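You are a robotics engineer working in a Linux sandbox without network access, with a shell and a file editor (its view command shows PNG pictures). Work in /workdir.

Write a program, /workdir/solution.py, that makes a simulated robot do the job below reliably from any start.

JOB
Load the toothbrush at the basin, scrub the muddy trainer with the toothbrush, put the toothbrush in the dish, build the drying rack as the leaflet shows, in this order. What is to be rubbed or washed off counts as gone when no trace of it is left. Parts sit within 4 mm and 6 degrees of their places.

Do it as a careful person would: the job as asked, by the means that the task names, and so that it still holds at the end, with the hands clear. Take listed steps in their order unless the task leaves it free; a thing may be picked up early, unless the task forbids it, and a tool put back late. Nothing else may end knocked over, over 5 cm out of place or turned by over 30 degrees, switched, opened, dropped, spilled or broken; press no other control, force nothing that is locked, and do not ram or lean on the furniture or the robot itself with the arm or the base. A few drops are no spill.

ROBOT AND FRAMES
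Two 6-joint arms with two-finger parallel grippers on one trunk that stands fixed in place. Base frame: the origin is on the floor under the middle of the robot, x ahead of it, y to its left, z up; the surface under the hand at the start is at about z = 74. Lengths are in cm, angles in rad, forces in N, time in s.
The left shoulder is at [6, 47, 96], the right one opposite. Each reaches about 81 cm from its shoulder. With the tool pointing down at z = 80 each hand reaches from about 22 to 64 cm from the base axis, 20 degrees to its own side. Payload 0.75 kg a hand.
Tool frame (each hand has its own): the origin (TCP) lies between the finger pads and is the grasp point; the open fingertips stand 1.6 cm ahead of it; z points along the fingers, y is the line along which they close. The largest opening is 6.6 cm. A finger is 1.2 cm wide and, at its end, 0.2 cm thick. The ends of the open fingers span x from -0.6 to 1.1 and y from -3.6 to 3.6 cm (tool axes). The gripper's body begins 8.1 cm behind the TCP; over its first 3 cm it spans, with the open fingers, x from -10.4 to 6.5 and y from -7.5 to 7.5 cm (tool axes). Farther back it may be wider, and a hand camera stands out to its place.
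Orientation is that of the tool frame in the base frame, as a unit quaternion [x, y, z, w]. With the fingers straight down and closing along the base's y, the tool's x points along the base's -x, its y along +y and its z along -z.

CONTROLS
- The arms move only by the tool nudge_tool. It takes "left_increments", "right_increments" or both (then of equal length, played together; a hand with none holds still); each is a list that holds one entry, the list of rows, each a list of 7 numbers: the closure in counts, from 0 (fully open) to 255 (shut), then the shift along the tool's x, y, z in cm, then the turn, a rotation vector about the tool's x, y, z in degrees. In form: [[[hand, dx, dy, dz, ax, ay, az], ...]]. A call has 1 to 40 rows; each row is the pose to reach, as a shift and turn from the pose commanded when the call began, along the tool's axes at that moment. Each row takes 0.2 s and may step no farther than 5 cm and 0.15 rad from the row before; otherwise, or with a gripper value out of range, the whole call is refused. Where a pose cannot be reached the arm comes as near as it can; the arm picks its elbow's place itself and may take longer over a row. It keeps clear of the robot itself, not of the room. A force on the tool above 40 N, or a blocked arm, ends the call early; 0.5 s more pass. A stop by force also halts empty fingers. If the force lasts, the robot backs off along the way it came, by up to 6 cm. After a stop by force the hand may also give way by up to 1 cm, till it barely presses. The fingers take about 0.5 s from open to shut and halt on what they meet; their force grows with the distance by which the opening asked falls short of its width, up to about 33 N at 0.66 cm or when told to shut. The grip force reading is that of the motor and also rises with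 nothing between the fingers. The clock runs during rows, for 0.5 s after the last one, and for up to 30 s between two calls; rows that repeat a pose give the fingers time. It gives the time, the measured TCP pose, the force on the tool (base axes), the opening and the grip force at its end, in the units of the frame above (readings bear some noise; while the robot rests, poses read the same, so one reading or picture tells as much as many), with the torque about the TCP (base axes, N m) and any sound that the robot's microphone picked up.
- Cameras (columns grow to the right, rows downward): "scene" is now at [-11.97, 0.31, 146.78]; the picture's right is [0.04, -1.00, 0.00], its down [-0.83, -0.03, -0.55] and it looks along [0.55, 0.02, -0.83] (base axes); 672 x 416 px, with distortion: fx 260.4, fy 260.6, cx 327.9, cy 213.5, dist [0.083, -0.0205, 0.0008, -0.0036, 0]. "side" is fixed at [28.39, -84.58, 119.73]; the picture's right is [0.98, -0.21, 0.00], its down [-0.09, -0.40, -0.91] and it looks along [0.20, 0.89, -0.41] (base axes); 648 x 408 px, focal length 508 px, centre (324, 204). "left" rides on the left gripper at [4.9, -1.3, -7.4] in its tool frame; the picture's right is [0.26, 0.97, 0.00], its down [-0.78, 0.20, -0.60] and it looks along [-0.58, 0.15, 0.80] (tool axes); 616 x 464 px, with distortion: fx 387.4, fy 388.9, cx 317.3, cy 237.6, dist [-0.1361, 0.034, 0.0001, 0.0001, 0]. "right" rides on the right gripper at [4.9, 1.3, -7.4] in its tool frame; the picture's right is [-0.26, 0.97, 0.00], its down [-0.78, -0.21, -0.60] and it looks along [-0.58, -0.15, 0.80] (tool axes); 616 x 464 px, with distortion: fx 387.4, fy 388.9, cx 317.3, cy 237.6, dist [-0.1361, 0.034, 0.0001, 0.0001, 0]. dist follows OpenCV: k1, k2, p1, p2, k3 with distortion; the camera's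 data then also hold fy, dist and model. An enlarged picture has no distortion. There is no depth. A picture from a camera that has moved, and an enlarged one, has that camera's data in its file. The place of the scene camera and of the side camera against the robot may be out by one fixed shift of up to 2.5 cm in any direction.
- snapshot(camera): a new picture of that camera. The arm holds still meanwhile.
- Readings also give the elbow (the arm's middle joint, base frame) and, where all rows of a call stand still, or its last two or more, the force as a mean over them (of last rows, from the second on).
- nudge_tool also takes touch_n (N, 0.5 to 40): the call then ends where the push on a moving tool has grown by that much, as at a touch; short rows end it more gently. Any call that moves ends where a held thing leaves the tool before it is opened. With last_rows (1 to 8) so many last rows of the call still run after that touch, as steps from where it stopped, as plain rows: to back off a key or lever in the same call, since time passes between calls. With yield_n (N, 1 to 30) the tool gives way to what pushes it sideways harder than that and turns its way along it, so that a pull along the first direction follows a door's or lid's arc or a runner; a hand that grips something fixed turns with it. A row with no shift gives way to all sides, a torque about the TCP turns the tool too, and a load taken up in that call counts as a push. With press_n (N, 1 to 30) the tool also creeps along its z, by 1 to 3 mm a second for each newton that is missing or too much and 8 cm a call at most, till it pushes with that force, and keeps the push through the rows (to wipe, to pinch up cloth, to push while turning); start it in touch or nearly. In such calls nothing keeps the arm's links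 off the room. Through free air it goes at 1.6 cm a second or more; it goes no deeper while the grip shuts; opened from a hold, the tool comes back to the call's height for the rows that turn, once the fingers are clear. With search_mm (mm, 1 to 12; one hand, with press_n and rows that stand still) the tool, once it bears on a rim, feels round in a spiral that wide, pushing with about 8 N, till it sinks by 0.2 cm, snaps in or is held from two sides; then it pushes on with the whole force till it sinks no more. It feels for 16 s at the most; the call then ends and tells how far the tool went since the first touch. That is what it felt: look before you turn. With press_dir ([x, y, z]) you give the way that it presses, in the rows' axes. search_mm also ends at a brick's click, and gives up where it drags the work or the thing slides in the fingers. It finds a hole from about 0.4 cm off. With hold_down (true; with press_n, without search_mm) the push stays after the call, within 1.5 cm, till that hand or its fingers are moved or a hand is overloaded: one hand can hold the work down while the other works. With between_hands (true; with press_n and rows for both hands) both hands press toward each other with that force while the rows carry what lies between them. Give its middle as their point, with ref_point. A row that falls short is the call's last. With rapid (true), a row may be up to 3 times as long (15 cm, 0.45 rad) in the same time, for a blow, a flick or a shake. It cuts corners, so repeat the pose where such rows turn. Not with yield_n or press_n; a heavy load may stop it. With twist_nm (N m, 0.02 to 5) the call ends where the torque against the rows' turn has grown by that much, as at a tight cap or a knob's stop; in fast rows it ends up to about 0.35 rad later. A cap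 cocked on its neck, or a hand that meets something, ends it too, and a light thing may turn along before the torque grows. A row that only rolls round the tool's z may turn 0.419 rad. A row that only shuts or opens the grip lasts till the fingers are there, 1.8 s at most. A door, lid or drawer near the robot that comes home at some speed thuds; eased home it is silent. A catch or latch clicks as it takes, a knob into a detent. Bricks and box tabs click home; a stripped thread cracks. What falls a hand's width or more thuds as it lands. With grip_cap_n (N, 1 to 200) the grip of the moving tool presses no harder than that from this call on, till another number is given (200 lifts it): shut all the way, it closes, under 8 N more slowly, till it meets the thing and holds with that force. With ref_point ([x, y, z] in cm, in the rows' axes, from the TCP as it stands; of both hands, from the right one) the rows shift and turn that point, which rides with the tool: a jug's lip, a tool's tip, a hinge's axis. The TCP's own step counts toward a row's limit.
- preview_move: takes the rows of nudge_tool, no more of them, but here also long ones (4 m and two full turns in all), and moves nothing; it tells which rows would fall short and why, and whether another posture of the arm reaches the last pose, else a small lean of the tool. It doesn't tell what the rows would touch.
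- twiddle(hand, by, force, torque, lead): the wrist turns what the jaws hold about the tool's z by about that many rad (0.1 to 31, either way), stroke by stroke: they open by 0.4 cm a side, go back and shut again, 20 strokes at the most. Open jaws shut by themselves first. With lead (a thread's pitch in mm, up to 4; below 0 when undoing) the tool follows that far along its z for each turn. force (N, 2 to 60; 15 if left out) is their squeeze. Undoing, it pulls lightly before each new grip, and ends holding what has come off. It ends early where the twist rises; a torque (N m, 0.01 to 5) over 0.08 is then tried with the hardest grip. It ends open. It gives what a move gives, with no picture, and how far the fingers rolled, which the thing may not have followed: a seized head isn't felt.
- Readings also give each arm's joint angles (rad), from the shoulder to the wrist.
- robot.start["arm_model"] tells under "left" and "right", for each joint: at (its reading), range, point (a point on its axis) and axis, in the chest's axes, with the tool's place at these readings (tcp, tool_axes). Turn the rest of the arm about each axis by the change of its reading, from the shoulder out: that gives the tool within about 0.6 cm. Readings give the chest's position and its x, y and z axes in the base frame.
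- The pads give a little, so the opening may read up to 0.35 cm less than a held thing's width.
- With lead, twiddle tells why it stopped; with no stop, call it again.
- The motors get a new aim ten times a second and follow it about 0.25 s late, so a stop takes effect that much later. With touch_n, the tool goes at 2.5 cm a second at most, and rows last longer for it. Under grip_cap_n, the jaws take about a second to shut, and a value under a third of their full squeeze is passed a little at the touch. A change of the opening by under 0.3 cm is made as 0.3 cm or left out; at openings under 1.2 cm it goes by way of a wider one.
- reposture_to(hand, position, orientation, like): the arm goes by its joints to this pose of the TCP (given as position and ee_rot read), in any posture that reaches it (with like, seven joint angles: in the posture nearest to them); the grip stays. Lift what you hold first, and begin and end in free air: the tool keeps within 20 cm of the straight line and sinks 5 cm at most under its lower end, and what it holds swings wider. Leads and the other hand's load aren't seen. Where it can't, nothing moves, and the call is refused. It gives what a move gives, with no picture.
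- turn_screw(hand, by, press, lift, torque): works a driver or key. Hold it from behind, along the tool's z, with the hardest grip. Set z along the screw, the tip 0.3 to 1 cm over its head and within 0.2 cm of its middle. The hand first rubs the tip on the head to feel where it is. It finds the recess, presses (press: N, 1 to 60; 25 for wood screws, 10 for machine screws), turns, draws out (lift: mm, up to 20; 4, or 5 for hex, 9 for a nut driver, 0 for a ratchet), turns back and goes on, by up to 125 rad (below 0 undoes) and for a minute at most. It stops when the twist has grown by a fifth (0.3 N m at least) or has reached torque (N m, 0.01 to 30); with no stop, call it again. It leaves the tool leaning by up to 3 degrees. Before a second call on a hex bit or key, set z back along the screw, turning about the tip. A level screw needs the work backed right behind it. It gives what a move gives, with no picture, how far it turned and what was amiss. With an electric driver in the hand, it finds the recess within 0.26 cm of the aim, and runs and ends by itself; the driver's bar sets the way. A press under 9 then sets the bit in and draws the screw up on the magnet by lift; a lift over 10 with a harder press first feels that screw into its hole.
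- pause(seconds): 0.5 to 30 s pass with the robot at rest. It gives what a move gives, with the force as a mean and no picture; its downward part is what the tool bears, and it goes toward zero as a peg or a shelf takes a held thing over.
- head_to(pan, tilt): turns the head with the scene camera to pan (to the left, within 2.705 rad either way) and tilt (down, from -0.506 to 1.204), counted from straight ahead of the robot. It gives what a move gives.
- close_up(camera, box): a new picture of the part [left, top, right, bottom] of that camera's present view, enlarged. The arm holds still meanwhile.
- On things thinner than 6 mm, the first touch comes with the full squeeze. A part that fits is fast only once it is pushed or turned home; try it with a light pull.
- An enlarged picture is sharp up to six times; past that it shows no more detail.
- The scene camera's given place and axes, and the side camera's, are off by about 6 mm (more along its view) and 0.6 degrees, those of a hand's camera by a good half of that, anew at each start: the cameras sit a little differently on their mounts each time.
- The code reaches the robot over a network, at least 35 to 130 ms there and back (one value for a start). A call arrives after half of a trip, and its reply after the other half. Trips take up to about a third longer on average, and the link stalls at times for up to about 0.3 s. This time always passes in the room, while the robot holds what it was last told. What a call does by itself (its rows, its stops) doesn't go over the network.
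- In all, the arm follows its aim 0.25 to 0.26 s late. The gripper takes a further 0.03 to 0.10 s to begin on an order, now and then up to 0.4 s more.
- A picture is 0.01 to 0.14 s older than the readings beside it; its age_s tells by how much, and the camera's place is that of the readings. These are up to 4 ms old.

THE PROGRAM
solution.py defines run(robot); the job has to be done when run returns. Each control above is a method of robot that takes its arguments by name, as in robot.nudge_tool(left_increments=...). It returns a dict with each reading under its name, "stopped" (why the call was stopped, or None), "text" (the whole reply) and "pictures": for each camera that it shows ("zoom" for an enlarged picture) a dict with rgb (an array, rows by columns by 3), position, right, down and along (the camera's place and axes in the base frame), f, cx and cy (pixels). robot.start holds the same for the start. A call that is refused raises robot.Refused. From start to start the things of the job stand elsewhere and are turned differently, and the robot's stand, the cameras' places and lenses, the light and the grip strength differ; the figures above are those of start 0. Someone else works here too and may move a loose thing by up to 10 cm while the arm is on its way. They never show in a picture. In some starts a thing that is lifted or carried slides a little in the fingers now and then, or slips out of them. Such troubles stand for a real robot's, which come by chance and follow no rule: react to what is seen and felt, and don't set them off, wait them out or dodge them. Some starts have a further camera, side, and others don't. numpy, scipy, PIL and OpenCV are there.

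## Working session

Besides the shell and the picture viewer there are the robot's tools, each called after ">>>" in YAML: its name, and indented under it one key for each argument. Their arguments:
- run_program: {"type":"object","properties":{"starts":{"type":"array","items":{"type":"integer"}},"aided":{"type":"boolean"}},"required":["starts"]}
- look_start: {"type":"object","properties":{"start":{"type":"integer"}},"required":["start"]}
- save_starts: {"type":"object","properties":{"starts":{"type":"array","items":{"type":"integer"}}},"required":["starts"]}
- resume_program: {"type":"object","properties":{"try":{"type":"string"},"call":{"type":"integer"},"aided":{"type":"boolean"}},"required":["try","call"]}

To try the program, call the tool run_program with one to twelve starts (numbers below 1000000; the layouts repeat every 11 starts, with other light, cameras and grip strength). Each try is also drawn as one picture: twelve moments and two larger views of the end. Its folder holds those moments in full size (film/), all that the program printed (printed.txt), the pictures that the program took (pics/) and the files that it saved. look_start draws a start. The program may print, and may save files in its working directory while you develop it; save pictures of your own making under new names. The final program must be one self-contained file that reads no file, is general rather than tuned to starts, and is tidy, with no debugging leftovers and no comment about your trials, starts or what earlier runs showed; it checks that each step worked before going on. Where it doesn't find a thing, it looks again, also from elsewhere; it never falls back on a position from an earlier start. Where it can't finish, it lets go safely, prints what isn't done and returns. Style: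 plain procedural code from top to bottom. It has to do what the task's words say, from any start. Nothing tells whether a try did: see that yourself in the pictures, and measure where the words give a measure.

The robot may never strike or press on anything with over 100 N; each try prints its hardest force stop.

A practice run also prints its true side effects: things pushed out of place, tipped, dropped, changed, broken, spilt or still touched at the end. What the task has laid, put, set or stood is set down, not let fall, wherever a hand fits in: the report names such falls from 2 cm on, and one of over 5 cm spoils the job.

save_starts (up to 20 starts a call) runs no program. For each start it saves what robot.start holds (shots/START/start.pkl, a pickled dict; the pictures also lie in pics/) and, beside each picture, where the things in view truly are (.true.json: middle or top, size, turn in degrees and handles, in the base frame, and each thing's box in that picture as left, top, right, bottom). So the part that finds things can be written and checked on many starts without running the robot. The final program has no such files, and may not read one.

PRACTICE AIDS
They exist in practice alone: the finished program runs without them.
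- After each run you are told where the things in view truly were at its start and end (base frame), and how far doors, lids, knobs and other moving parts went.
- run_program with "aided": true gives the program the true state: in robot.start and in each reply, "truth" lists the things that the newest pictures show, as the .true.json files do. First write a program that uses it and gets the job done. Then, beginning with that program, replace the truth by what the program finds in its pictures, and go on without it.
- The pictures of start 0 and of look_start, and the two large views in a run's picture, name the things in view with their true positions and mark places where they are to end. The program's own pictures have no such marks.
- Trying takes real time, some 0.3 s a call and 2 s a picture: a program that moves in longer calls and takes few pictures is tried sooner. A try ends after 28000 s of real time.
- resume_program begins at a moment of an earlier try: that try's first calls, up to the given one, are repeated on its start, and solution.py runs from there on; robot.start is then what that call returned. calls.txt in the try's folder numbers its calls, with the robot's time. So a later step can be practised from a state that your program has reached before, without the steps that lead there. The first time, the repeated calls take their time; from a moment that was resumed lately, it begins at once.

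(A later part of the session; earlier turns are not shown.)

```bash
cd /workdir/dev; cat p5_find.py
```

```text
# ---------------------------------------------------------------- finding the things

# Colours against the table's white: the logarithms of red over green, of blue over green and of green.
COLOURS = ((TEAL, (-.65, .01, -.42)), (TEAL, (-.9, .02, -.8)), (TEAL, (-.4, .01, -.3)), (WOOD, (.17, -.33, -.45)),
           (CLOTH, (-.3, .33, -1)), (CLOTH, (-.15, .15, -1.15)), (RED, (.55, -.12, -.88)), (RED, (.3, -.05, -.7)),
           (YELLOW, (.16, -1.1, -.26)), (GREEN, (-.66, -.39, -.6)), (GREEN, (-.35, -.25, -.45)),
           (SOLE, (-.12, .01, -1.1)), (GREY, (-.07, .06, -.5)), (GREY, (-.08, .08, -.8)), (PLAIN, (0, 0, 0)),
           (PLAIN, (0, -.04, -.35)), (PLAIN, (0, -.1, -.7)), (PLAIN, (0, 0, -1.2)), (PLAIN, (0, 0, -1.9)),
           (PLAIN, (-.2, -.15, -.35)))
MISTAKEN = {SOLE: (SOLE, CLOTH, PLAIN), WOOD: (WOOD, YELLOW)}


def new_things():
    """Each thing's kind, shape and the pose in which it lies about, over its own spot of the table."""
    flat = np.eye(4)
    lying = pose([0, 0, 0.6], rx(np.pi / 2)) @ pose([0, 0, -8.25])
    table = (('tray', 'tray', tray_shape(), flat), ('basin', 'basin', basin_shape(), flat),
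             ('dish', 'dish', dish_shape(), flat), ('toothbrush', 'brush', brush_shape(), pose([0, 0, 2.03])),
             ('left trainer', 'trainer', trainer_shape(1), flat), ('right trainer', 'trainer', trainer_shape(-1), flat),
             ('frame1', 'frame', frame_shape(), lying), ('frame2', 'frame', frame_shape(), lying),
             ('rail1', 'rail', rail_shape(), pose([0, 0, 0.9])), ('rail2', 'rail', rail_shape(), pose([0, 0, 0.9])),
             ('left insole', 'insole', insole_shape(1), pose([0, 0, 1.6])),
             ('right insole', 'insole', insole_shape(-1), pose([0, 0, 1.6])))
    return {name: dict(name=name, kind=kind, shape=shape, lying=rest, side=-1 if 'right' in name else 1, T=None,
                       flat=True, lost=True, moves=0, searches=0)
            for name, kind, shape, rest in table}


def plan_view(view, span=(-85, 85), scale=4.0):
    """The picture as if its camera looked straight down, so that a thing looks alike wherever it lies in the span of y."""
    place = eye(view)[:3, 3]
    plan = dict(body=dict(T=pose(place, np.array([[0, -1.0, 0], [-1, 0, 0], [0, 0, -1]]))), mount=np.eye(4),
                f=np.full(2, scale * (place[2] - TABLE)), centre=scale * np.array([85 - place[1], 98 - place[0]]))
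    size = (int(80 * scale), int(165 * scale))
    ground = on_level(plan, np.mgrid[:size[0], :size[1]][::-1].transpose(1, 2, 0), TABLE).reshape(*size, 3)
    pixels = np.float32(np.clip(project(view, ground), -9, 9999))
    deck = DECK_X + max(DECK_X - place[0], 0) * (DECK_Z - TABLE) / (place[2] - DECK_Z)
    plan['valid'] = (sample(view['valid'], pixels, False) & (ground[..., 0] > deck + 1)
                     & (ground[..., 1] > span[0]) & (ground[..., 1] < span[1]))
    plan['image'] = cv2.remap(view['image'], pixels[..., 0], pixels[..., 1], cv2.INTER_LINEAR)
    bright = plan['valid'] & (np.abs(ground[..., 1]) < 55) & (plan['image'].min(-1) > 0.8)
    if bright.any():
        plan['image'] /= np.median(plan['image'][bright], axis=0)
    return plan


def table_span(view):
    """From which y to which the white table is seen."""
    plan = plan_view(view)
    white = plan['valid'] & (plan['image'].min(-1) > 0.72) & (np.ptp(plan['image'], axis=-1) < 0.07)
    x, y, _ = on_level(plan, np.argwhere(ndimage.binary_opening(white, iterations=3))[:, ::-1], TABLE).T
    counts, edges = np.histogram(y[x < 70], np.arange(-85.1, 86))
    seen = edges[:-1][counts > 320]
    return (seen.min() + 2, seen.max() - 1) if len(seen) else (-85, 85)


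def likeness(view):
    """For each tint, how like it each pixel is, from -1 to 1; 0 where the picture tells nothing."""
    logs = np.log(np.maximum(view['image'], 0) + 0.02)
    colours = np.stack([logs[..., 0] - logs[..., 1], logs[..., 2] - logs[..., 1], logs[..., 1] * 0.3], -1)
    far = np.stack([np.linalg.norm(colours - np.float32(colour) * (1, 1, 0.3), axis=-1) for _, colour in COLOURS])
    tints = np.array([tint for tint, _ in COLOURS])
    return {tint: np.float32(np.clip((far[tints != tint].min(0) - far[tints == tint].min(0)) / 0.05, -1, 1)
                             * view['valid']) for tint in set(tints) - {PLAIN}}


def match(plan, maps, thing, T, reach):
    """How well the thing, turned as at T, fits the plan at best within so many cm of T, and its pose there."""
    scale = plan['f'][0] / (eye(plan)[2, 3] - TABLE)
    corners = project(plan, apply(T, np.concatenate([piece[2] for piece in thing['shape']])))
    low, high = np.int32(corners.min(0) - 1.5 * scale), np.int32(corners.max(0) + 1.5 * scale)
    window = dict(plan, centre=plan['centre'] - low, valid=np.ones((high - low)[::-1], bool))
    labels, total, weight = paint(window, [dict(thing, T=T)])[0], 0, 0
    labels[labels == LIT] = GREY
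    slack = int(reach * scale)
    for tint in set(np.unique(labels)) & set(maps):
        inside = np.uint8(labels == tint)
        around = cv2.dilate(inside, np.ones((int(scale) * 2 + 1,) * 2, np.uint8)) * (labels < 0)
        template = np.float32(inside - 0.4 * around * inside.sum() / max(around.sum(), 1))
        area = cv2.warpAffine(maps[tint], np.float32([[1, 0, slack - low[0]], [0, 1, slack - low[1]]]),
                              tuple((high - low + 2 * slack).tolist()), flags=cv2.INTER_NEAREST, borderValue=-1)
        total = total + cv2.matchTemplate(area, template, cv2.TM_CCORR) / np.sqrt(inside.sum())
        weight += 1.4 * np.sqrt(inside.sum())
    row, column = np.unravel_index(total.argmax(), total.shape)
    shift = np.array([slack - row, slack - column, 0]) / scale * (eye(plan)[2, 3] - T[2, 3]) / (eye(plan)[2, 3] - TABLE)
    return total.max() / weight, moved(T, shift)


def spot(plan, maps, thing, near=(50, 0), reach=70):
    """Searches the plan for the thing lying about. Gives how well it fits, up to 1, and its pose."""
    rough = dict(plan, f=plan['f'] / 2, centre=(plan['centre'] - 0.5) / 2)
    small = {tint: cv2.resize(plane, None, fx=0.5, fy=0.5, interpolation=cv2.INTER_AREA) for tint, plane in maps.items()}
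    period = dict(basin=1, tray=90, dish=180, rail=180).get(thing['kind'], 360)
    found = [match(rough, small, thing, pose([*near, TABLE], rz(yaw * DEG)) @ thing['lying'], reach)
             for yaw in np.arange(0, period, 6) - period // 2]
    found = [match(plan, maps, thing, T, 5) for _, T in sorted(found, key=lambda pair: -pair[0])[:6]]
    T = max(found, key=lambda pair: pair[0])[1]
    return max((match(plan, maps, thing, moved(T, [0, 0, 0, 0, 0, yaw * DEG]), 1.5) for yaw in range(-5, 6)),
               key=lambda pair: pair[0])


def strike_out(plan, maps, things, overlaid=False):
    """Takes what these things cover out of the maps. If they may hide or bear another, only their own tints go."""
    labels = paint(plan, things)[0]
    covered = ndimage.binary_dilation(labels >= 0)
    for tint, plane in maps.items():
        if overlaid:
            alike = (labels >= 0) & np.isin(labels % len(TINTS), MISTAKEN.get(tint, tint))
            plane[covered] = np.maximum(plane[covered], 0)
            plane[ndimage.binary_dilation(alike, iterations=2)] = 0
        else:
            plane[covered] = np.minimum(plane[covered], -0.3)


def coloured_points(view, things, body):
    """Points on the things in view, or on the one that is the body, with their tints."""
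    labels, pieces = paint(view, things)
    random, places, tints = np.random.default_rng(0), [], []
    for number, tint, pixels, corners in pieces:
        if tint in dict(COLOURS) and tint != PLAIN and (body is view['body'] or body is things[number]):
            count = int(np.sqrt(min(cv2.contourArea(np.float32(pixels)), 40000)) / 3) + 1
            inner = apply(eye(view), random.dirichlet(np.full(len(corners), 1.2 / len(corners)), count) @ corners)
            inner = inner[sample(labels, project(view, inner), -1) == number * len(TINTS) + tint]
            places += list(inner)
            tints += [tint] * len(inner)
    chosen = random.permutation(len(places))[:600]
    return np.reshape(places, (-1, 3))[chosen], np.array(tints)[chosen]


def roughly(views, things, body, cover):
    """Brings a body, known to that covariance, to where the things' colours fall on those of the pictures."""
    clues = [(view, likeness(view), *coloured_points(view, things, body)) for view in views]
    clues = [clue for clue in clues if len(clue[2]) >= 20]
    random, centre, mean, spread = np.random.default_rng(0), body['T'][:3, 3], np.zeros(6), cover
    for blur in (10, 8, 6, 5, 4, 3, 2, 2) if clues else ():
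        steps = random.multivariate_normal(mean, spread, 700)
        turns = Rotation.from_rotvec(steps[:, 3:]).as_matrix()
        score = -0.002 * np.einsum('ni,ij,nj->n', steps, np.linalg.inv(cover), steps)
        for view, maps, places, tints in clues:
            if body is view['body']:
                pixels = project(view, (places - centre - steps[:, None, :3]) @ turns + centre)
            else:
                pixels = project(view, (places - centre) @ turns.transpose(0, 2, 1) + centre + steps[:, None, :3])
            score += sum(sample(cv2.GaussianBlur(maps[tint], (0, 0), blur), pixels[:, tints == tint], -0.2).sum(1)
                         for tint in set(tints)) / len(places)
        best = steps[np.argsort(-score)[:40]]
        mean, spread = best.mean(0), 1.3 * np.cov(best.T) + 0.001 * cover
    body['T'] = moved(body['T'], mean)


# ---------------------------------------------------------------- looking

ON_TABLE = np.array([1, 1, 0, 0, 0, 4 * DEG])
SCENE_SPREAD = np.r_[[1.5] * 3, [0.7 * DEG] * 3]


def placed(world):
    """The things that have been seen, if only where they are no more."""
    return [thing for thing in world['things'].values() if thing['T'] is not None]


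def known(world):
    return [thing for thing in world['things'].values() if not thing['lost']]


def corners_of(thing, T=None):
    return apply(thing['T'] if T is None else T, np.concatenate([piece[2] for piece in thing['shape']]))


def arm_shape(arm):
    """The whole arm as pieces in the base frame."""
    T, places = tool(arm), apply(footing(arm), chain(arm['hand'], arm['q'] + arm['errors'][:6])[1])
    ball = np.r_[box(*[(-2.8, 2.8)] * 3), 4.3 * np.eye(3), -4.3 * np.eye(3)]
    links = [np.r_[a + ball * size, b + ball] for a, b, size in ((places[1] - (0, 0, 8), places[1], 2),
                                                                 (places[1], places[2], 1.2), (*places[2:4], 1.5))]
    return [(3, HIDING, points) for points in links + [
        apply(T, piece[2]) for piece in hand_shape() + finger_shape(arm['width'], HIDING)]]


def screen(view, shapes, margin):
    """Marks what these shapes hide, and so many pixels around it, as unseen."""
    hidden = np.uint8(paint(view, shapes)[0] >= 0)
    view['valid'] = view['valid'] & (cv2.dilate(hidden, np.ones((2 * margin + 1,) * 2, np.uint8)) == 0)
    return view


def scene_view(world, points=None):
    """The scene camera's picture; of the given points, an enlarged one."""
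    scene, robot = world['scene'], world['robot']
    if points is None:
        picture = robot.snapshot(camera='scene')['pictures']['scene']
    else:
        lens = scene['lens']
        K = np.array([[lens['f'], 0, lens['cx']], [0, lens.get('fy', lens['f']), lens['cy']], [0, 0, 1]])
        pixels = cv2.projectPoints(apply(inverse(scene['T']), points), np.zeros(3), np.zeros(3), K,
                                   np.array(lens.get('dist', np.zeros(5)), float))[0][:, 0]
        size = np.array(lens['rgb'].shape[1::-1], float)
        half = size * np.clip(((np.ptp(pixels, axis=0) + 10) / size).max(), 1 / 6, 1) / 2
        middle = np.clip((pixels.min(0) + pixels.max(0)) / 2, half, size - half)
        picture = robot.close_up(camera='scene', box=np.r_[middle - half, middle + half].tolist())['pictures']['zoom']
    view = make_view(picture, scene, np.eye(4))
    deck = dict(T=np.eye(4), shape=[(3, HIDING, box((0, DECK_X + 0.4), (-70, 70), [DECK_Z]))])
    arms = [dict(T=np.eye(4), shape=arm_shape(arm)) for arm in world['arms'].values()]
    return screen(view, arms + [deck], int(view['f'][0] / 200))


def hand_view(world, arm, picture=None, q=None):
    picture = picture or world['robot'].snapshot(camera=arm['hand'])['pictures'][arm['hand']]
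    q = arm['q'] if q is None else q
    view = make_view(picture, dict(T=tool(arm, q), q=q), arm['mount'])
    others = [dict(T=np.eye(4), shape=arm_shape(other)) for other in world['arms'].values() if other is not arm]
    return screen(view, others + [dict(T=view['body']['T'], shape=finger_shape(arm['width'], HIDING))], 5)


def spans_for(view, spread):
    """Search widths in pixels, from one that covers this spread of a hand's pose down to the finest."""
    widest = np.clip(3 * view['f'][0] * (spread[:3].max() / 20 + spread[3:].max()), 6, 24)
    return [span for span in (24, 16, 10, 6, 4, 3) if span <= widest * 1.3]


def localise(world, arm, view):
    """Finds the hand's true pose from the things in its picture and learns from it. Tells whether they fitted."""
    body, things = view['body'], known(world)
    body['T'] = tool(arm, body['q'])
    A = error_terms(arm, body['q'])
    cover = A @ arm['cover'] @ A.T + np.diag(np.r_[[0.15] * 3, [0.3 * DEG] * 3] ** 2)
    spread = np.sqrt(np.diag(cover))
    if spread[:3].max() > 0.6:
        roughly([view], things, body, cover)
    steady = [thing for thing in things if thing is not arm['held']]
    spans = spans_for(view, spread)
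    fit([view], things, [(body, spread)], spans[:-2], only=[thing for thing in steady if thing['kind'] != 'tray'])
    result = fit([view], things, [(body, np.r_[[1] * 3, [2 * DEG] * 3])], (6, 4, 3), only=steady)
    seen = result['seen'] * [thing is not arm['held'] for thing in things]
    note('localise', arm['hand'], gap(tool(arm, body['q']), body['T']) * [1, 1, 1, 57, 57, 57], seen.sum(), seen @ result['share'] / (seen.sum() + 1))
    if seen.sum() < 500 or seen @ result['share'] < 0.7 * seen.sum():
        body['T'] = tool(arm, body['q'])
        return False
    arm['looks'].append(dict(q=body['q'], T=body['T'], cover=result['cover']))
    calibrate(arm)
    return True


def line_up(world, view):
    """Shifts the scene camera, and all that it has found, so that the deck's dark edge is seen where it is."""
    xs = DECK_X + np.arange(-5, 5, 0.1)
    pixels = project(view, box(xs, range(-40, 41, 2), [DECK_Z])).reshape(len(xs), -1, 2)
    light = ndimage.gaussian_filter1d(np.median(sample(view['image'].mean(-1), pixels), axis=1), 2)
    for body in [world['scene']] + placed(world):
        body['T'] = moved(body['T'], [DECK_X - xs[np.diff(light).argmax()], 0, 0])


def survey(world):
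    """Finds all the things, and the scene camera's true pose by their sizes. Tells whether it has found them all."""
    things, picture = world['things'], world['robot'].snapshot(camera='scene')['pictures']['scene']
    scene = world['scene'] = dict(T=camera_pose(picture), lens=picture)
    line_up(world, scene_view(world))
    whole = world['view'] = scene_view(world)
    world['span'] = table_span(whole)
    plan = plan_view(whole, world['span'])
    maps = likeness(plan)
    for thing in things.values():
        score, thing['T'] = spot(plan, maps, thing)
        if score < 0.2:
            thing.update(T=None, lost=True)
        else:
            strike_out(plan, maps, [thing])
    found = placed(world)
    views = [scene_view(world, corners_of(thing)) for thing in found]
    fit(views, found, [(thing, ON_TABLE) for thing in found if thing['kind'] != 'tray'], (20, 14, 8))
    for kind in ('trainer', 'insole'):
        pair = [thing for thing in found if thing['kind'] == kind]
        own = [view for view, thing in zip(views, found) if thing['kind'] == kind]
        poses = max((refitted(own, pair, order) for order in ([T['T'] for T in pair], [T['T'] for T in pair[::-1]])),
                    key=lambda trial: trial[0])[1]
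        for thing, T in zip(pair, poses):
            thing['T'] = T
    free = [(thing, ON_TABLE) for thing in found if thing['kind'] != 'tray'] + [(scene, SCENE_SPREAD)]
    fit(views, found, free, (12, 8, 5), only=[thing for thing, _ in free])
    if things['tray']['T'] is not None:
        seat_tray(views[:1], things['tray'])
    result = fit(views, found, [(thing, ON_TABLE) for thing in found] + [(scene, SCENE_SPREAD)], (5, 4, 3, 3))
    note('survey', result['share'])
    line_up(world, whole)
    for thing, share in zip(found, result['share']):
        thing['lost'] = share < 0.55
    return len(known(world)) == len(things)


def refitted(views, things, poses):
    """How well the things fit from these poses on, and where they end."""
    trial = [dict(thing, T=T) for thing, T in zip(things, poses)]
    if not trial:
        return 0, []
    result = fit(views, trial, [(thing, ON_TABLE) for thing in trial], (12, 8, 5, 3, 2))
    note('refit', result['share'])
    return result['share'].mean(), [thing['T'] for thing in trial]


def seat_tray(views, tray):
    """The tray's ribs repeat and its outline is square, so it is fitted from several poses."""
    starts = [tray['T'] @ pose([x, 0, 0], rz(yaw)) for yaw in (0, np.pi / 2) for x in (0, -0.8, 0.8)]
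    T = max((refitted(views, [tray], [T]) for T in starts), key=lambda trial: trial[0])[1][0]
    tray['T'] = T if T[0, 0] > 0 else T @ pose(R=rz(np.pi))
```

```bash
cd /workdir/dev; cat p6_plan.py p7_ready.py p8_grasp.py
```

```text
# ---------------------------------------------------------------- keeping clear

CELL, GRID_LOW, GRID_SIZE = 0.25, np.array([-20.0, -100.0]), (520, 800)


def cells(points):
    return (np.asarray(points)[..., :2] - GRID_LOW) / CELL


def skin(shape, spacing):
    """Points spread along the edges and over the faces of a shape's pieces."""
    points = []
    for _, _, corners in shape:
        for a, b, c in corners[ConvexHull(corners, qhull_options='QJ').simplices]:
            count = int(max(length(b - a), length(c - a), length(c - b)) / spacing * 1.5) + 1
            i, j = np.nonzero(np.add.outer(*[np.arange(count + 1)] * 2) <= count)
            points.append(a + np.outer(i, b - a) / count + np.outer(j, c - a) / count)
    points = np.concatenate(points)
    return points[np.unique(np.rint(points / spacing), axis=0, return_index=True)[1]]


BODY_SKIN = skin(hand_shape(), 1.5)
FINGER_SKIN = skin(finger_shape(0, HIDING)[2:], 0.45)


def solid(thing):
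    """The thing as pieces with flat tops, in its own frame; the dish and the basin are hollow."""
    if thing.get('kind') == 'dish':
        return [box((-11, 11), (-4, 4), [0.4])] + [piece for k in (-1, 1) for piece in (
            box((-11.2, 11.2), (k * 3.6, k * 4), [1.6]), box((k * 10.8, k * 11.2), (-4, 4), [1.6]))]
    if thing.get('kind') == 'basin':
        return [np.c_[np.r_[ring(inner, 24)[[k - 1, k]], ring(7.6, 24)[[k - 1, k]]], np.full(4, z)]
                for inner, z in ((0, 0.5), (4.4, 1.5), (5.6, 3.4), (6.5, 6.1)) for k in range(24)]
    return [piece[2] for piece in thing['shape']]


def heights(world, without=(), margin=0.25):
    """A map of how high things stand, each widened by the margin."""
    pieces = [box((-20, DECK_X), (-70, 70), [DECK_Z])]
    pieces += [np.c_[ring(11) + shoulder(hand)[:2], np.full(16, 103)] for hand in SIDE]
    for thing in placed(world) + world['fixtures']:
        if not any(thing is other for other in without):
            pieces += [apply(thing['T'], points) for points in solid(thing)]
    top = np.full(GRID_SIZE, TABLE, np.float32)
    for piece in sorted(pieces, key=lambda points: points[:, 2].max()):
        hull = cv2.convexHull(np.int32(np.rint(cells(piece)[:, ::-1] * 8)))
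        cv2.fillConvexPoly(top, hull, float(piece[:, 2].max()), shift=3)
    size = 2 * int(margin / CELL) + 1
    return cv2.dilate(top, cv2.getStructuringElement(cv2.MORPH_ELLIPSE, (size, size)))


def add_rest(world, thing):
    """A toothbrush or insole that lies raised lies on its rest, which has to be kept clear of."""
    if thing['kind'] == 'brush' and thing['T'][2, 3] > TABLE + 1.6:
        world['fixtures'].append(dict(T=thing['T'] @ pose([-1.92, 0, -2.03]), shape=brush_rest_shape()))
    elif thing['kind'] == 'insole' and thing['T'][2, 3] > TABLE + 1:
        world['fixtures'].append(dict(T=thing['T'] @ pose([1.7, -5.7 * thing['side'], -1.6]), shape=insole_rest_shape()))


def add_fixtures(world):
    """Notes the rests, and the leaflet: it stands under the dark print at the back of the table."""
    things, plan = known(world), plan_view(world['view'], np.add(world['span'], (1, -12)))
    for thing in things:
        add_rest(world, thing)
    free = cv2.dilate(np.uint8(paint(plan, things)[0] >= 0), np.ones((25, 25), np.uint8)) == 0
    x, y, _ = on_level(plan, np.argwhere(free & plan['valid'] & (plan['image'].max(-1) < 0.5))[:, ::-1], TABLE).T
    printed = x > 65
    if printed.sum() > 50:
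        foot = np.percentile(x[printed], 1) - 5
        edge = np.percentile(y[printed & (x < foot + 15)], 1) - 4
        world['fixtures'].append(dict(T=pose([foot, edge, TABLE]), shape=[(0, HIDING, box((0, 20), (0, 45), (0, 31)))]))


def above(top, points):
    """How far the lowest of the points is over the map."""
    return float((points[..., 2] - sample(top, cells(points)[..., ::-1], TABLE)).min())


def finger_points(opening):
    one = FINGER_SKIN + (0, opening / 2, 0)
    return np.r_[one, one * (1, -1, 1)]


def arm_points(arm, q):
    """The gripper's body and the underside of the forearm, in the base frame."""
    T, places, _ = chain(arm['hand'], q + arm['errors'][:6])
    fore = np.linspace(places[2], places[3], 12)[:, None] + box((-2.5, 2.5), (-2.5, 2.5), [-3.8])
    return apply(footing(arm), np.r_[apply(T, BODY_SKIN), fore.reshape(-1, 3)])


def load_points(arm):
    """The fingers and what they hold, in the tool's frame."""
    points = finger_points(arm['opening'] if arm['held'] is None else arm['width'])[::3]
    if arm['held']:
        points = np.r_[points, apply(inverse(arm['grasp']), arm['held']['skin'])]
    return points


def within_reach(arm, T, spare=0.5):
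    """T, drawn toward the shoulder as far as the arm needs."""
    own = inverse(footing(arm)) @ T
    way = own[:3, 3] - own[:3, 2] * WRIST_TO_TCP - shoulder(arm['hand'])
    return moved(T, -way / length(way) * max(0, length(way) - MOST_STRETCH + spare))


def route(world, arm, goal):
    """A way by the joints to the goal, as low as keeps clear of everything; None where there is none."""
    top, load, start = heights(world, [arm['held']], 1.5), load_points(arm), tool(arm)
    other = next(other for other in world['arms'].values() if other is not arm)
    other = cKDTree(np.r_[arm_points(other, other['q']), apply(tool(other), load_points(other))])
    best, best_room = None, 0.2
    for level in (0, *range(78, 122, 3)):
        ends = [within_reach(arm, raised(T, max(level - T[2, 3], 0))) for T in (start, goal)]
        a, b = (np.clip(joints_to(arm, T), LOWEST, HIGHEST) for T in ends)
        across = np.linspace(a, b, int(max(np.abs(b - a).max() / 0.06, length(gap(*ends)[:3]) / 1.5)) + 2)
        room = np.inf
        for q in across:
            points = np.r_[arm_points(arm, q), apply(tool(arm, q), load)]
            room = min(room, above(top, points), other.query(points[::4], distance_upper_bound=9)[0].min() - 3)
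            if room < best_room:
                break
        else:
            rise = line(arm, ends[0]) if level > start[2, 3] else []
            path = np.clip([*rise, *across, *line(arm, goal, ends[1])], LOWEST, HIGHEST)
            if np.abs(np.diff([arm['q'], *path], axis=0)).max() < MOST_JUMP:
                best_room, best = room, list(path)
            if best_room > 2:
                break
    return best


def travel(world, arm, goal, pace=3.0):
    path = route(world, arm, goal)
    if path is None:
        raise Mishap('no clear way for the %s arm' % arm['hand'])
    follow(world, arm, path, pace)


def glide(world, arm, goal, pace=1.5, learn=True):
    """A short, straight move."""
    if length(gap(tool(arm), goal)[3:]) > 25 * DEG:
        raise Mishap('the %s hand is turned too far from its aim' % arm['hand'])
    follow(world, arm, line(arm, within_reach(arm, goal, 0.1)), pace, learn)


def settle(world, arm, goal, within):
    """Corrects what friction has left, till the tool is within so many cm of the goal."""
    for _ in range(8):
        miss = gap(tool(arm), within_reach(arm, goal, 0.1))
        if max(length(miss[:3]), length(miss[3:]) * 10) < within:
            return
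        glide(world, arm, goal, 1.0)


# ---------------------------------------------------------------- getting ready

def parking(arm):
    return pose([27, -62 * SIDE[arm['hand']], 108], aim(0))


def prepare(thing):
    """Gives the thing its grasps, and its forms as found, in the hand and as laid down."""
    spacing = 1.0 if thing['kind'] in ('trainer', 'insole', 'tray', 'basin') else 0.5
    thing['skin'] = skin(thing['shape'], spacing)
    thing['grasps'] = grasps_of(thing)
    for form, slopes in (('hanging', (0.24, 0.055)), ('resting', (0, 0.055))):
        shape = insole_shape(thing['side'], *slopes) if thing['kind'] == 'insole' else thing['shape']
        thing[form] = dict(shape=shape, skin=skin(shape, spacing))


def new_world(robot):
    world = dict(robot=robot, things=new_things(), fixtures=[], wet=False, random=np.random.default_rng(0),
                 arms={hand: new_arm(hand, robot.start) for hand in SIDE})
    for thing in world['things'].values():
        prepare(thing)
    take_readings(world, robot.start)
    for arm in world['arms'].values():
        arm['order'] = arm['q'] + sag(arm['q'])
    return world


def lookouts(world, arm, marks, count):
    """Poses high over the things, unlike each other, from which the hand's camera sees many of the marks."""
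    top, found = heights(world, margin=5), []
    for _ in range(6000):
        place = world['random'].uniform([26, -55, 90], [58, 55, 104])
        T = pose(place, aim(*world['random'].uniform([-70, -25, -25], [70, 25, 25]) + [35 * SIDE[arm['hand']], 0, 0]))
        if len(found) < 400 and ease(arm, T) > 0.6 and above(top, apply(T, np.r_[BODY_SKIN, FINGER_SKIN])) > 7:
            local = apply(inverse(T @ arm['mount']), marks)
            x, y = (local[:, :2] / np.maximum(local[:, 2:], 1e-3)).T
            found.append((((np.abs(x) < 0.7) & (y > -0.55) & (y < 0.1) & (local[:, 2] < 45)).sum(), T))
    found = [T for seen, T in sorted(found, key=lambda pair: -pair[0])[:5 * count ** 2] if seen]
    chosen = found[:1]
    while 0 < len(chosen) < count:
        chosen.append(max(found, key=lambda T: min(
            length((joints_to(arm, T) - joints_to(arm, other)) * (2, 2, 1.5, 1, 1, 0.4)) for other in chosen)))
    return chosen


def learn_arm(world, arm):
    """Looks at the things from several poses, to learn where the hand's camera and the tool truly are."""
    pictures = []
    marks = np.concatenate([apply(thing['T'], world['random'].choice(thing['skin'], 12)) for thing in known(world)])
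    for T in lookouts(world, arm, marks, 6):
        swing_to(world, arm, joints_to(arm, T))
        pictures.append((world['robot'].snapshot(camera=arm['hand'])['pictures'][arm['hand']], arm['q']))
    swing_to(world, arm, joints_to(arm, parking(arm)))
    mount = dict(T=arm['mount'])
    fingers = dict(T=np.eye(4), shape=finger_shape(arm['width'], BLACK))
    result = fit([make_view(picture, mount, np.eye(4)) for picture, _ in pictures], [fingers],
                 [(mount, np.r_[[0.3] * 3, [0.25 * DEG] * 3])], (30, 20, 12, 6, 3, 3))
    note('mount', gap(arm['mount'], mount['T']), result['share'])
    arm['mount'] = mount['T']
    views = [hand_view(world, arm, picture, q) for picture, q in pictures]
    for _ in range(2):
        views = [view for view in views if not localise(world, arm, view)]
    note('errors', arm['errors'] * np.r_[[57] * 6, 1, 1, 1, 57, 57])


def get_ready(world):
    """Parks the arms, finds the things and learns the arms' errors. What isn't found is looked for from elsewhere."""
    for arm in world['arms'].values():
        swing_to(world, arm, joints_to(arm, parking(arm)))
        arm['parked'] = True
    for pan in (0.12, -0.12, None):
        if survey(world) or pan is None:
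            break
        world['robot'].head_to(pan=pan, tilt=1.0)
    if len(known(world)) < 4:
        raise Mishap("the things of the job aren't found")
    for arm in world['arms'].values():
        for _ in range(3):
            if len(arm['looks']) < 3:
                learn_arm(world, arm)
        if len(arm['looks']) < 3:
            raise Mishap("the %s hand's camera doesn't see the things" % arm['hand'])
    for name, thing in world['things'].items():
        if thing['lost'] and not persist(world, at_hand, name):
            raise Mishap('the %s is not found' % name)
    add_fixtures(world)


# ---------------------------------------------------------------- choosing grasps

def pointing_at(place, R, opening, depth):
    """The tool turned as R, pointing at the place, with its open fingers reaching so deep below it."""
    lowest = (finger_points(opening) @ R[2]).min()
    return pose(np.array(place) - R[:, 2] * (lowest + depth) / R[2, 2], R)


def grasps_of(thing):
    """Ways to take the thing: the tool's pose in its frame, the opening, the width held and what speaks against it.

    The unsure ones hold it less truly, which counts against them when it is put in its place.
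    """
    kind, found = thing['kind'], []

    def add(place, R, opening, depth, width, cost, unsure=0.0):
        G = inverse(thing['lying']) @ pointing_at(apply(thing['lying'], place), R, opening, depth)
        found.append(dict(G=G, place=np.array(place), opening=opening, width=width, cost=cost, unsure=unsure,
                          drift=np.zeros(6), failed=False))

    for yaw in (0, 180):
        for pitch in range(-55, 56, 5):
            slant = (pitch / 50) ** 2
            if kind == 'brush':
                add((7.3, 0, 0.48), aim(yaw, pitch), 3.0, 0.5, 1.2, 0.5 * slant + 0.2)
                for x in (-5.5, -3.5, -1.5):
                    add((x, 0, 0.35), aim(yaw, pitch), 3.0, 1.0 if abs(pitch) < 30 else 0.7, 1.1, 0.3 * slant - 0.03 * x)
            elif kind == 'rail' and abs(pitch) <= 45:
                for ys, leans, opening, cost in (((-7, -3.5, 0, 3.5, 7), (-15, 0, 15), 2.8, 0),
                                                 ((-9, -4.5, 0, 4.5, 9), (-24, -12, 12, 24), 2.0, 1)):
                    for y, lean in itertools.product(ys, leans):
                        add((0, y, 0), aim(yaw + 90, pitch, lean), opening, 0.75, 1.2,
                            0.4 * slant + (y / 8) ** 2 + abs(lean) / 40 + cost)
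            elif kind == 'insole' and abs(pitch) <= 45:
                add((-2.5, thing['side'] * 0.15, 0.2), aim(yaw, pitch), OPEN, 1.3, 5.9, 0.6 * slant)
                add((-2.5, thing['side'] * 0.15, 0.2), aim(yaw, pitch), OPEN, 0.14, 5.9, 0.6 * slant + 2)
            elif kind == 'trainer' and abs(pitch) <= 40:
                for wall, lean, flare, cost in ((thing['side'], 19, 2.6, 0), (-thing['side'], 14, 1, 0.3)):
                    R = rz(wall * flare * DEG) @ rx(wall * lean * DEG) @ aim(yaw, pitch)
                    add((-5.2, wall * 2.5, 7.0), R, 2.5, 1.3, 0.35, 0.6 * slant + cost)
            elif kind == 'frame':
                bars = [(x, z, 0, 1.4, abs(x) / 10) for x in (-3, 0, 3) for z in (5.2, 12.2)]
                legs = [(x, z, 90, width, cost) for x in (-6, 6)
                        for z, width, cost in ((1.3, 1.4, 0.7), (8.7, 1.4, 0.4), (15.2, 2.6, 0.7))]
                for (x, z, across, width, cost), lean in itertools.product(bars + legs, (-22, -11, 0, 11, 22)):
                    add((x, 0, z), aim(yaw + across, pitch, lean), width + (1.2 if lean else 1.6), 0.45 + abs(lean) / 400,
                        width, 0.4 * slant + cost + (lean / 25) ** 2,
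                        0.4 * slant + cost + (0 if z == 12.2 and not lean else 1.5))
    tree = cKDTree(skin(thing['shape'], 0.25) if kind == 'frame' else thing['skin'])

    def clear(grasp, points, room):
        return np.isinf(tree.query(apply(grasp['G'], points), distance_upper_bound=room)[0]).all()

    return [grasp for grasp in found if clear(grasp, BODY_SKIN, 1.2)
            and (kind != 'frame' or clear(grasp, finger_points(grasp['opening']), 0.3))]


def backed(T, distance):
    """T drawn up between the open fingers' planes; drawn straight back where the fingers lie over each other."""
    way = np.array([0, 0, 1]) - T[:3, 1] * T[2, 1] if abs(T[2, 1]) < 0.7 else -T[:3, 2]
    return moved(T, way / length(way) * distance)


def comfort(arm, T, opening, top):
    """How well the arm gets down to T with this opening, by reach and room: under 0 not at all, 1 at best."""
    if ease(arm, T) <= 0 or above(top, apply(T, finger_points(opening))) < 0.05:
        return -1.0
    q = joints_to(arm, T)
    swing = np.abs(joints_to(arm, within_reach(arm, raised(T, 12))) - q).max()
    value = min(ease(arm, T) / 0.6, (ease(arm, backed(T, 3)) + 0.15) / 0.6, (1.3 - swing) / 0.5, 1.0)
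    for distance in (0, 3, 6):
        if value > 0:
            room = above(top, arm_points(arm, joints_to(arm, backed(T, distance))))
            value = min(value, (room - 0.3) / 1.5)
    return value


def worth(comforts, cost):
    return -np.inf if min(comforts) <= 0 else -sum((1 - value) ** 2 for value in comforts) - cost


def cost_of(grasp, final):
    return grasp['cost'] + final * grasp['unsure']


def holds(world, thing, T, top, final=False):
    """The arms and grasps that can take or leave the thing at T, with their comfort, best first."""
    rated = [(arm, grasp, comfort(arm, T @ grasp['G'], grasp['opening'], top))
             for arm in world['arms'].values() for grasp in thing['grasps']]
    return sorted([hold for hold in rated if hold[2] > 0], key=lambda hold: -worth(hold[2:], cost_of(hold[1], final)))


def best_between(options, T, top, final, least=-np.inf):
    """Of the holds at one end of a move, the best that also serves at its other end T: worth, arm, grasp."""
    best = (-np.inf, None, None)
    for arm, grasp, value in options:
        cost = cost_of(grasp, final)
        if worth([value], cost) > max(best[0], least):
            total = worth([value, comfort(arm, T @ grasp['G'], grasp['opening'], top)], cost)
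            best = max(best, (total, arm, grasp), key=lambda option: option[0])
    return best


def stopovers(world, thing, goal):
    """Free places where the thing can be left on its way, to be taken anew: on the rack, else on the table."""
    things, kind, found = world['things'], thing['kind'], []
    if kind in ('trainer', 'insole'):
        top = heights(world, [other for other in things.values() if other is thing or other['kind'] != kind], 1.0)
        spots = box([0], (-5.6, 5.6), [0]) if kind == 'trainer' else box((0, -1.5), np.arange(-7.5, 7.6, 1.5), [0])
        found += [(things['tray']['T'] @ pose(spot + (0, 0, goal[2, 3] - TABLE)), top) for spot in spots]
    if kind != 'insole':
        lying = pose([0, 0, 0.6], thing['T'][:3, :3]) if kind == 'brush' else thing['lying']
        top = heights(world, [thing], 2.0)
        found += [(pose([x, y, TABLE], rz(yaw * DEG)) @ lying, top)
                  for x in range(30, 68, 3) for y in np.arange(world['span'][0] + 15, world['span'][1] - 15, 4)
                  for yaw in ((-20, 0, 20) if kind == 'trainer' else range(0, 360, 30))]
    return [T for T, top in found if above(top, apply(T, thing['skin'])) > -0.3]


def next_move(world, thing, goals):
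    """The arm and the grasp with which to take the thing, and the pose to bring it to: a goal or a stopover."""
    top = heights(world, [thing])
    here = holds(world, thing, thing['T'], top)
    best = max([(*best_between(here, goal, top, True), goal) for goal in goals], key=lambda move: move[0])
    if best[0] < -0.9:
        there = [hold for goal in goals for hold in some_of(holds(world, thing, goal, top, True), 16)]
        for T in stopovers(world, thing, goals[0]):
            detour = 0.6 + length(gap(thing['T'], T)[:3]) / 200
            second = best_between(there, T, top, True, best[0] + detour)[0] - detour
            if second > best[0]:
                first, arm, grasp = best_between(some_of(here, 24), T, top, False, 2 * (best[0] - second))
                best = max(best, (0.5 * first + second, arm, grasp, T), key=lambda move: move[0])
    note('move', thing['name'], best[0])
    if best[0] == -np.inf:
        raise Mishap("no arm can bring the %s to its place" % thing['name'])
    return best[1:]


def some_of(options, count):
    """For each arm, so many of the holds, spread over the better ones."""
    chosen = []
    for hand in SIDE:
        own = [hold for hold in options if hold[0]['hand'] == hand][:4 * count]
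        chosen += own[::len(own) // count + 1]
    return chosen
```

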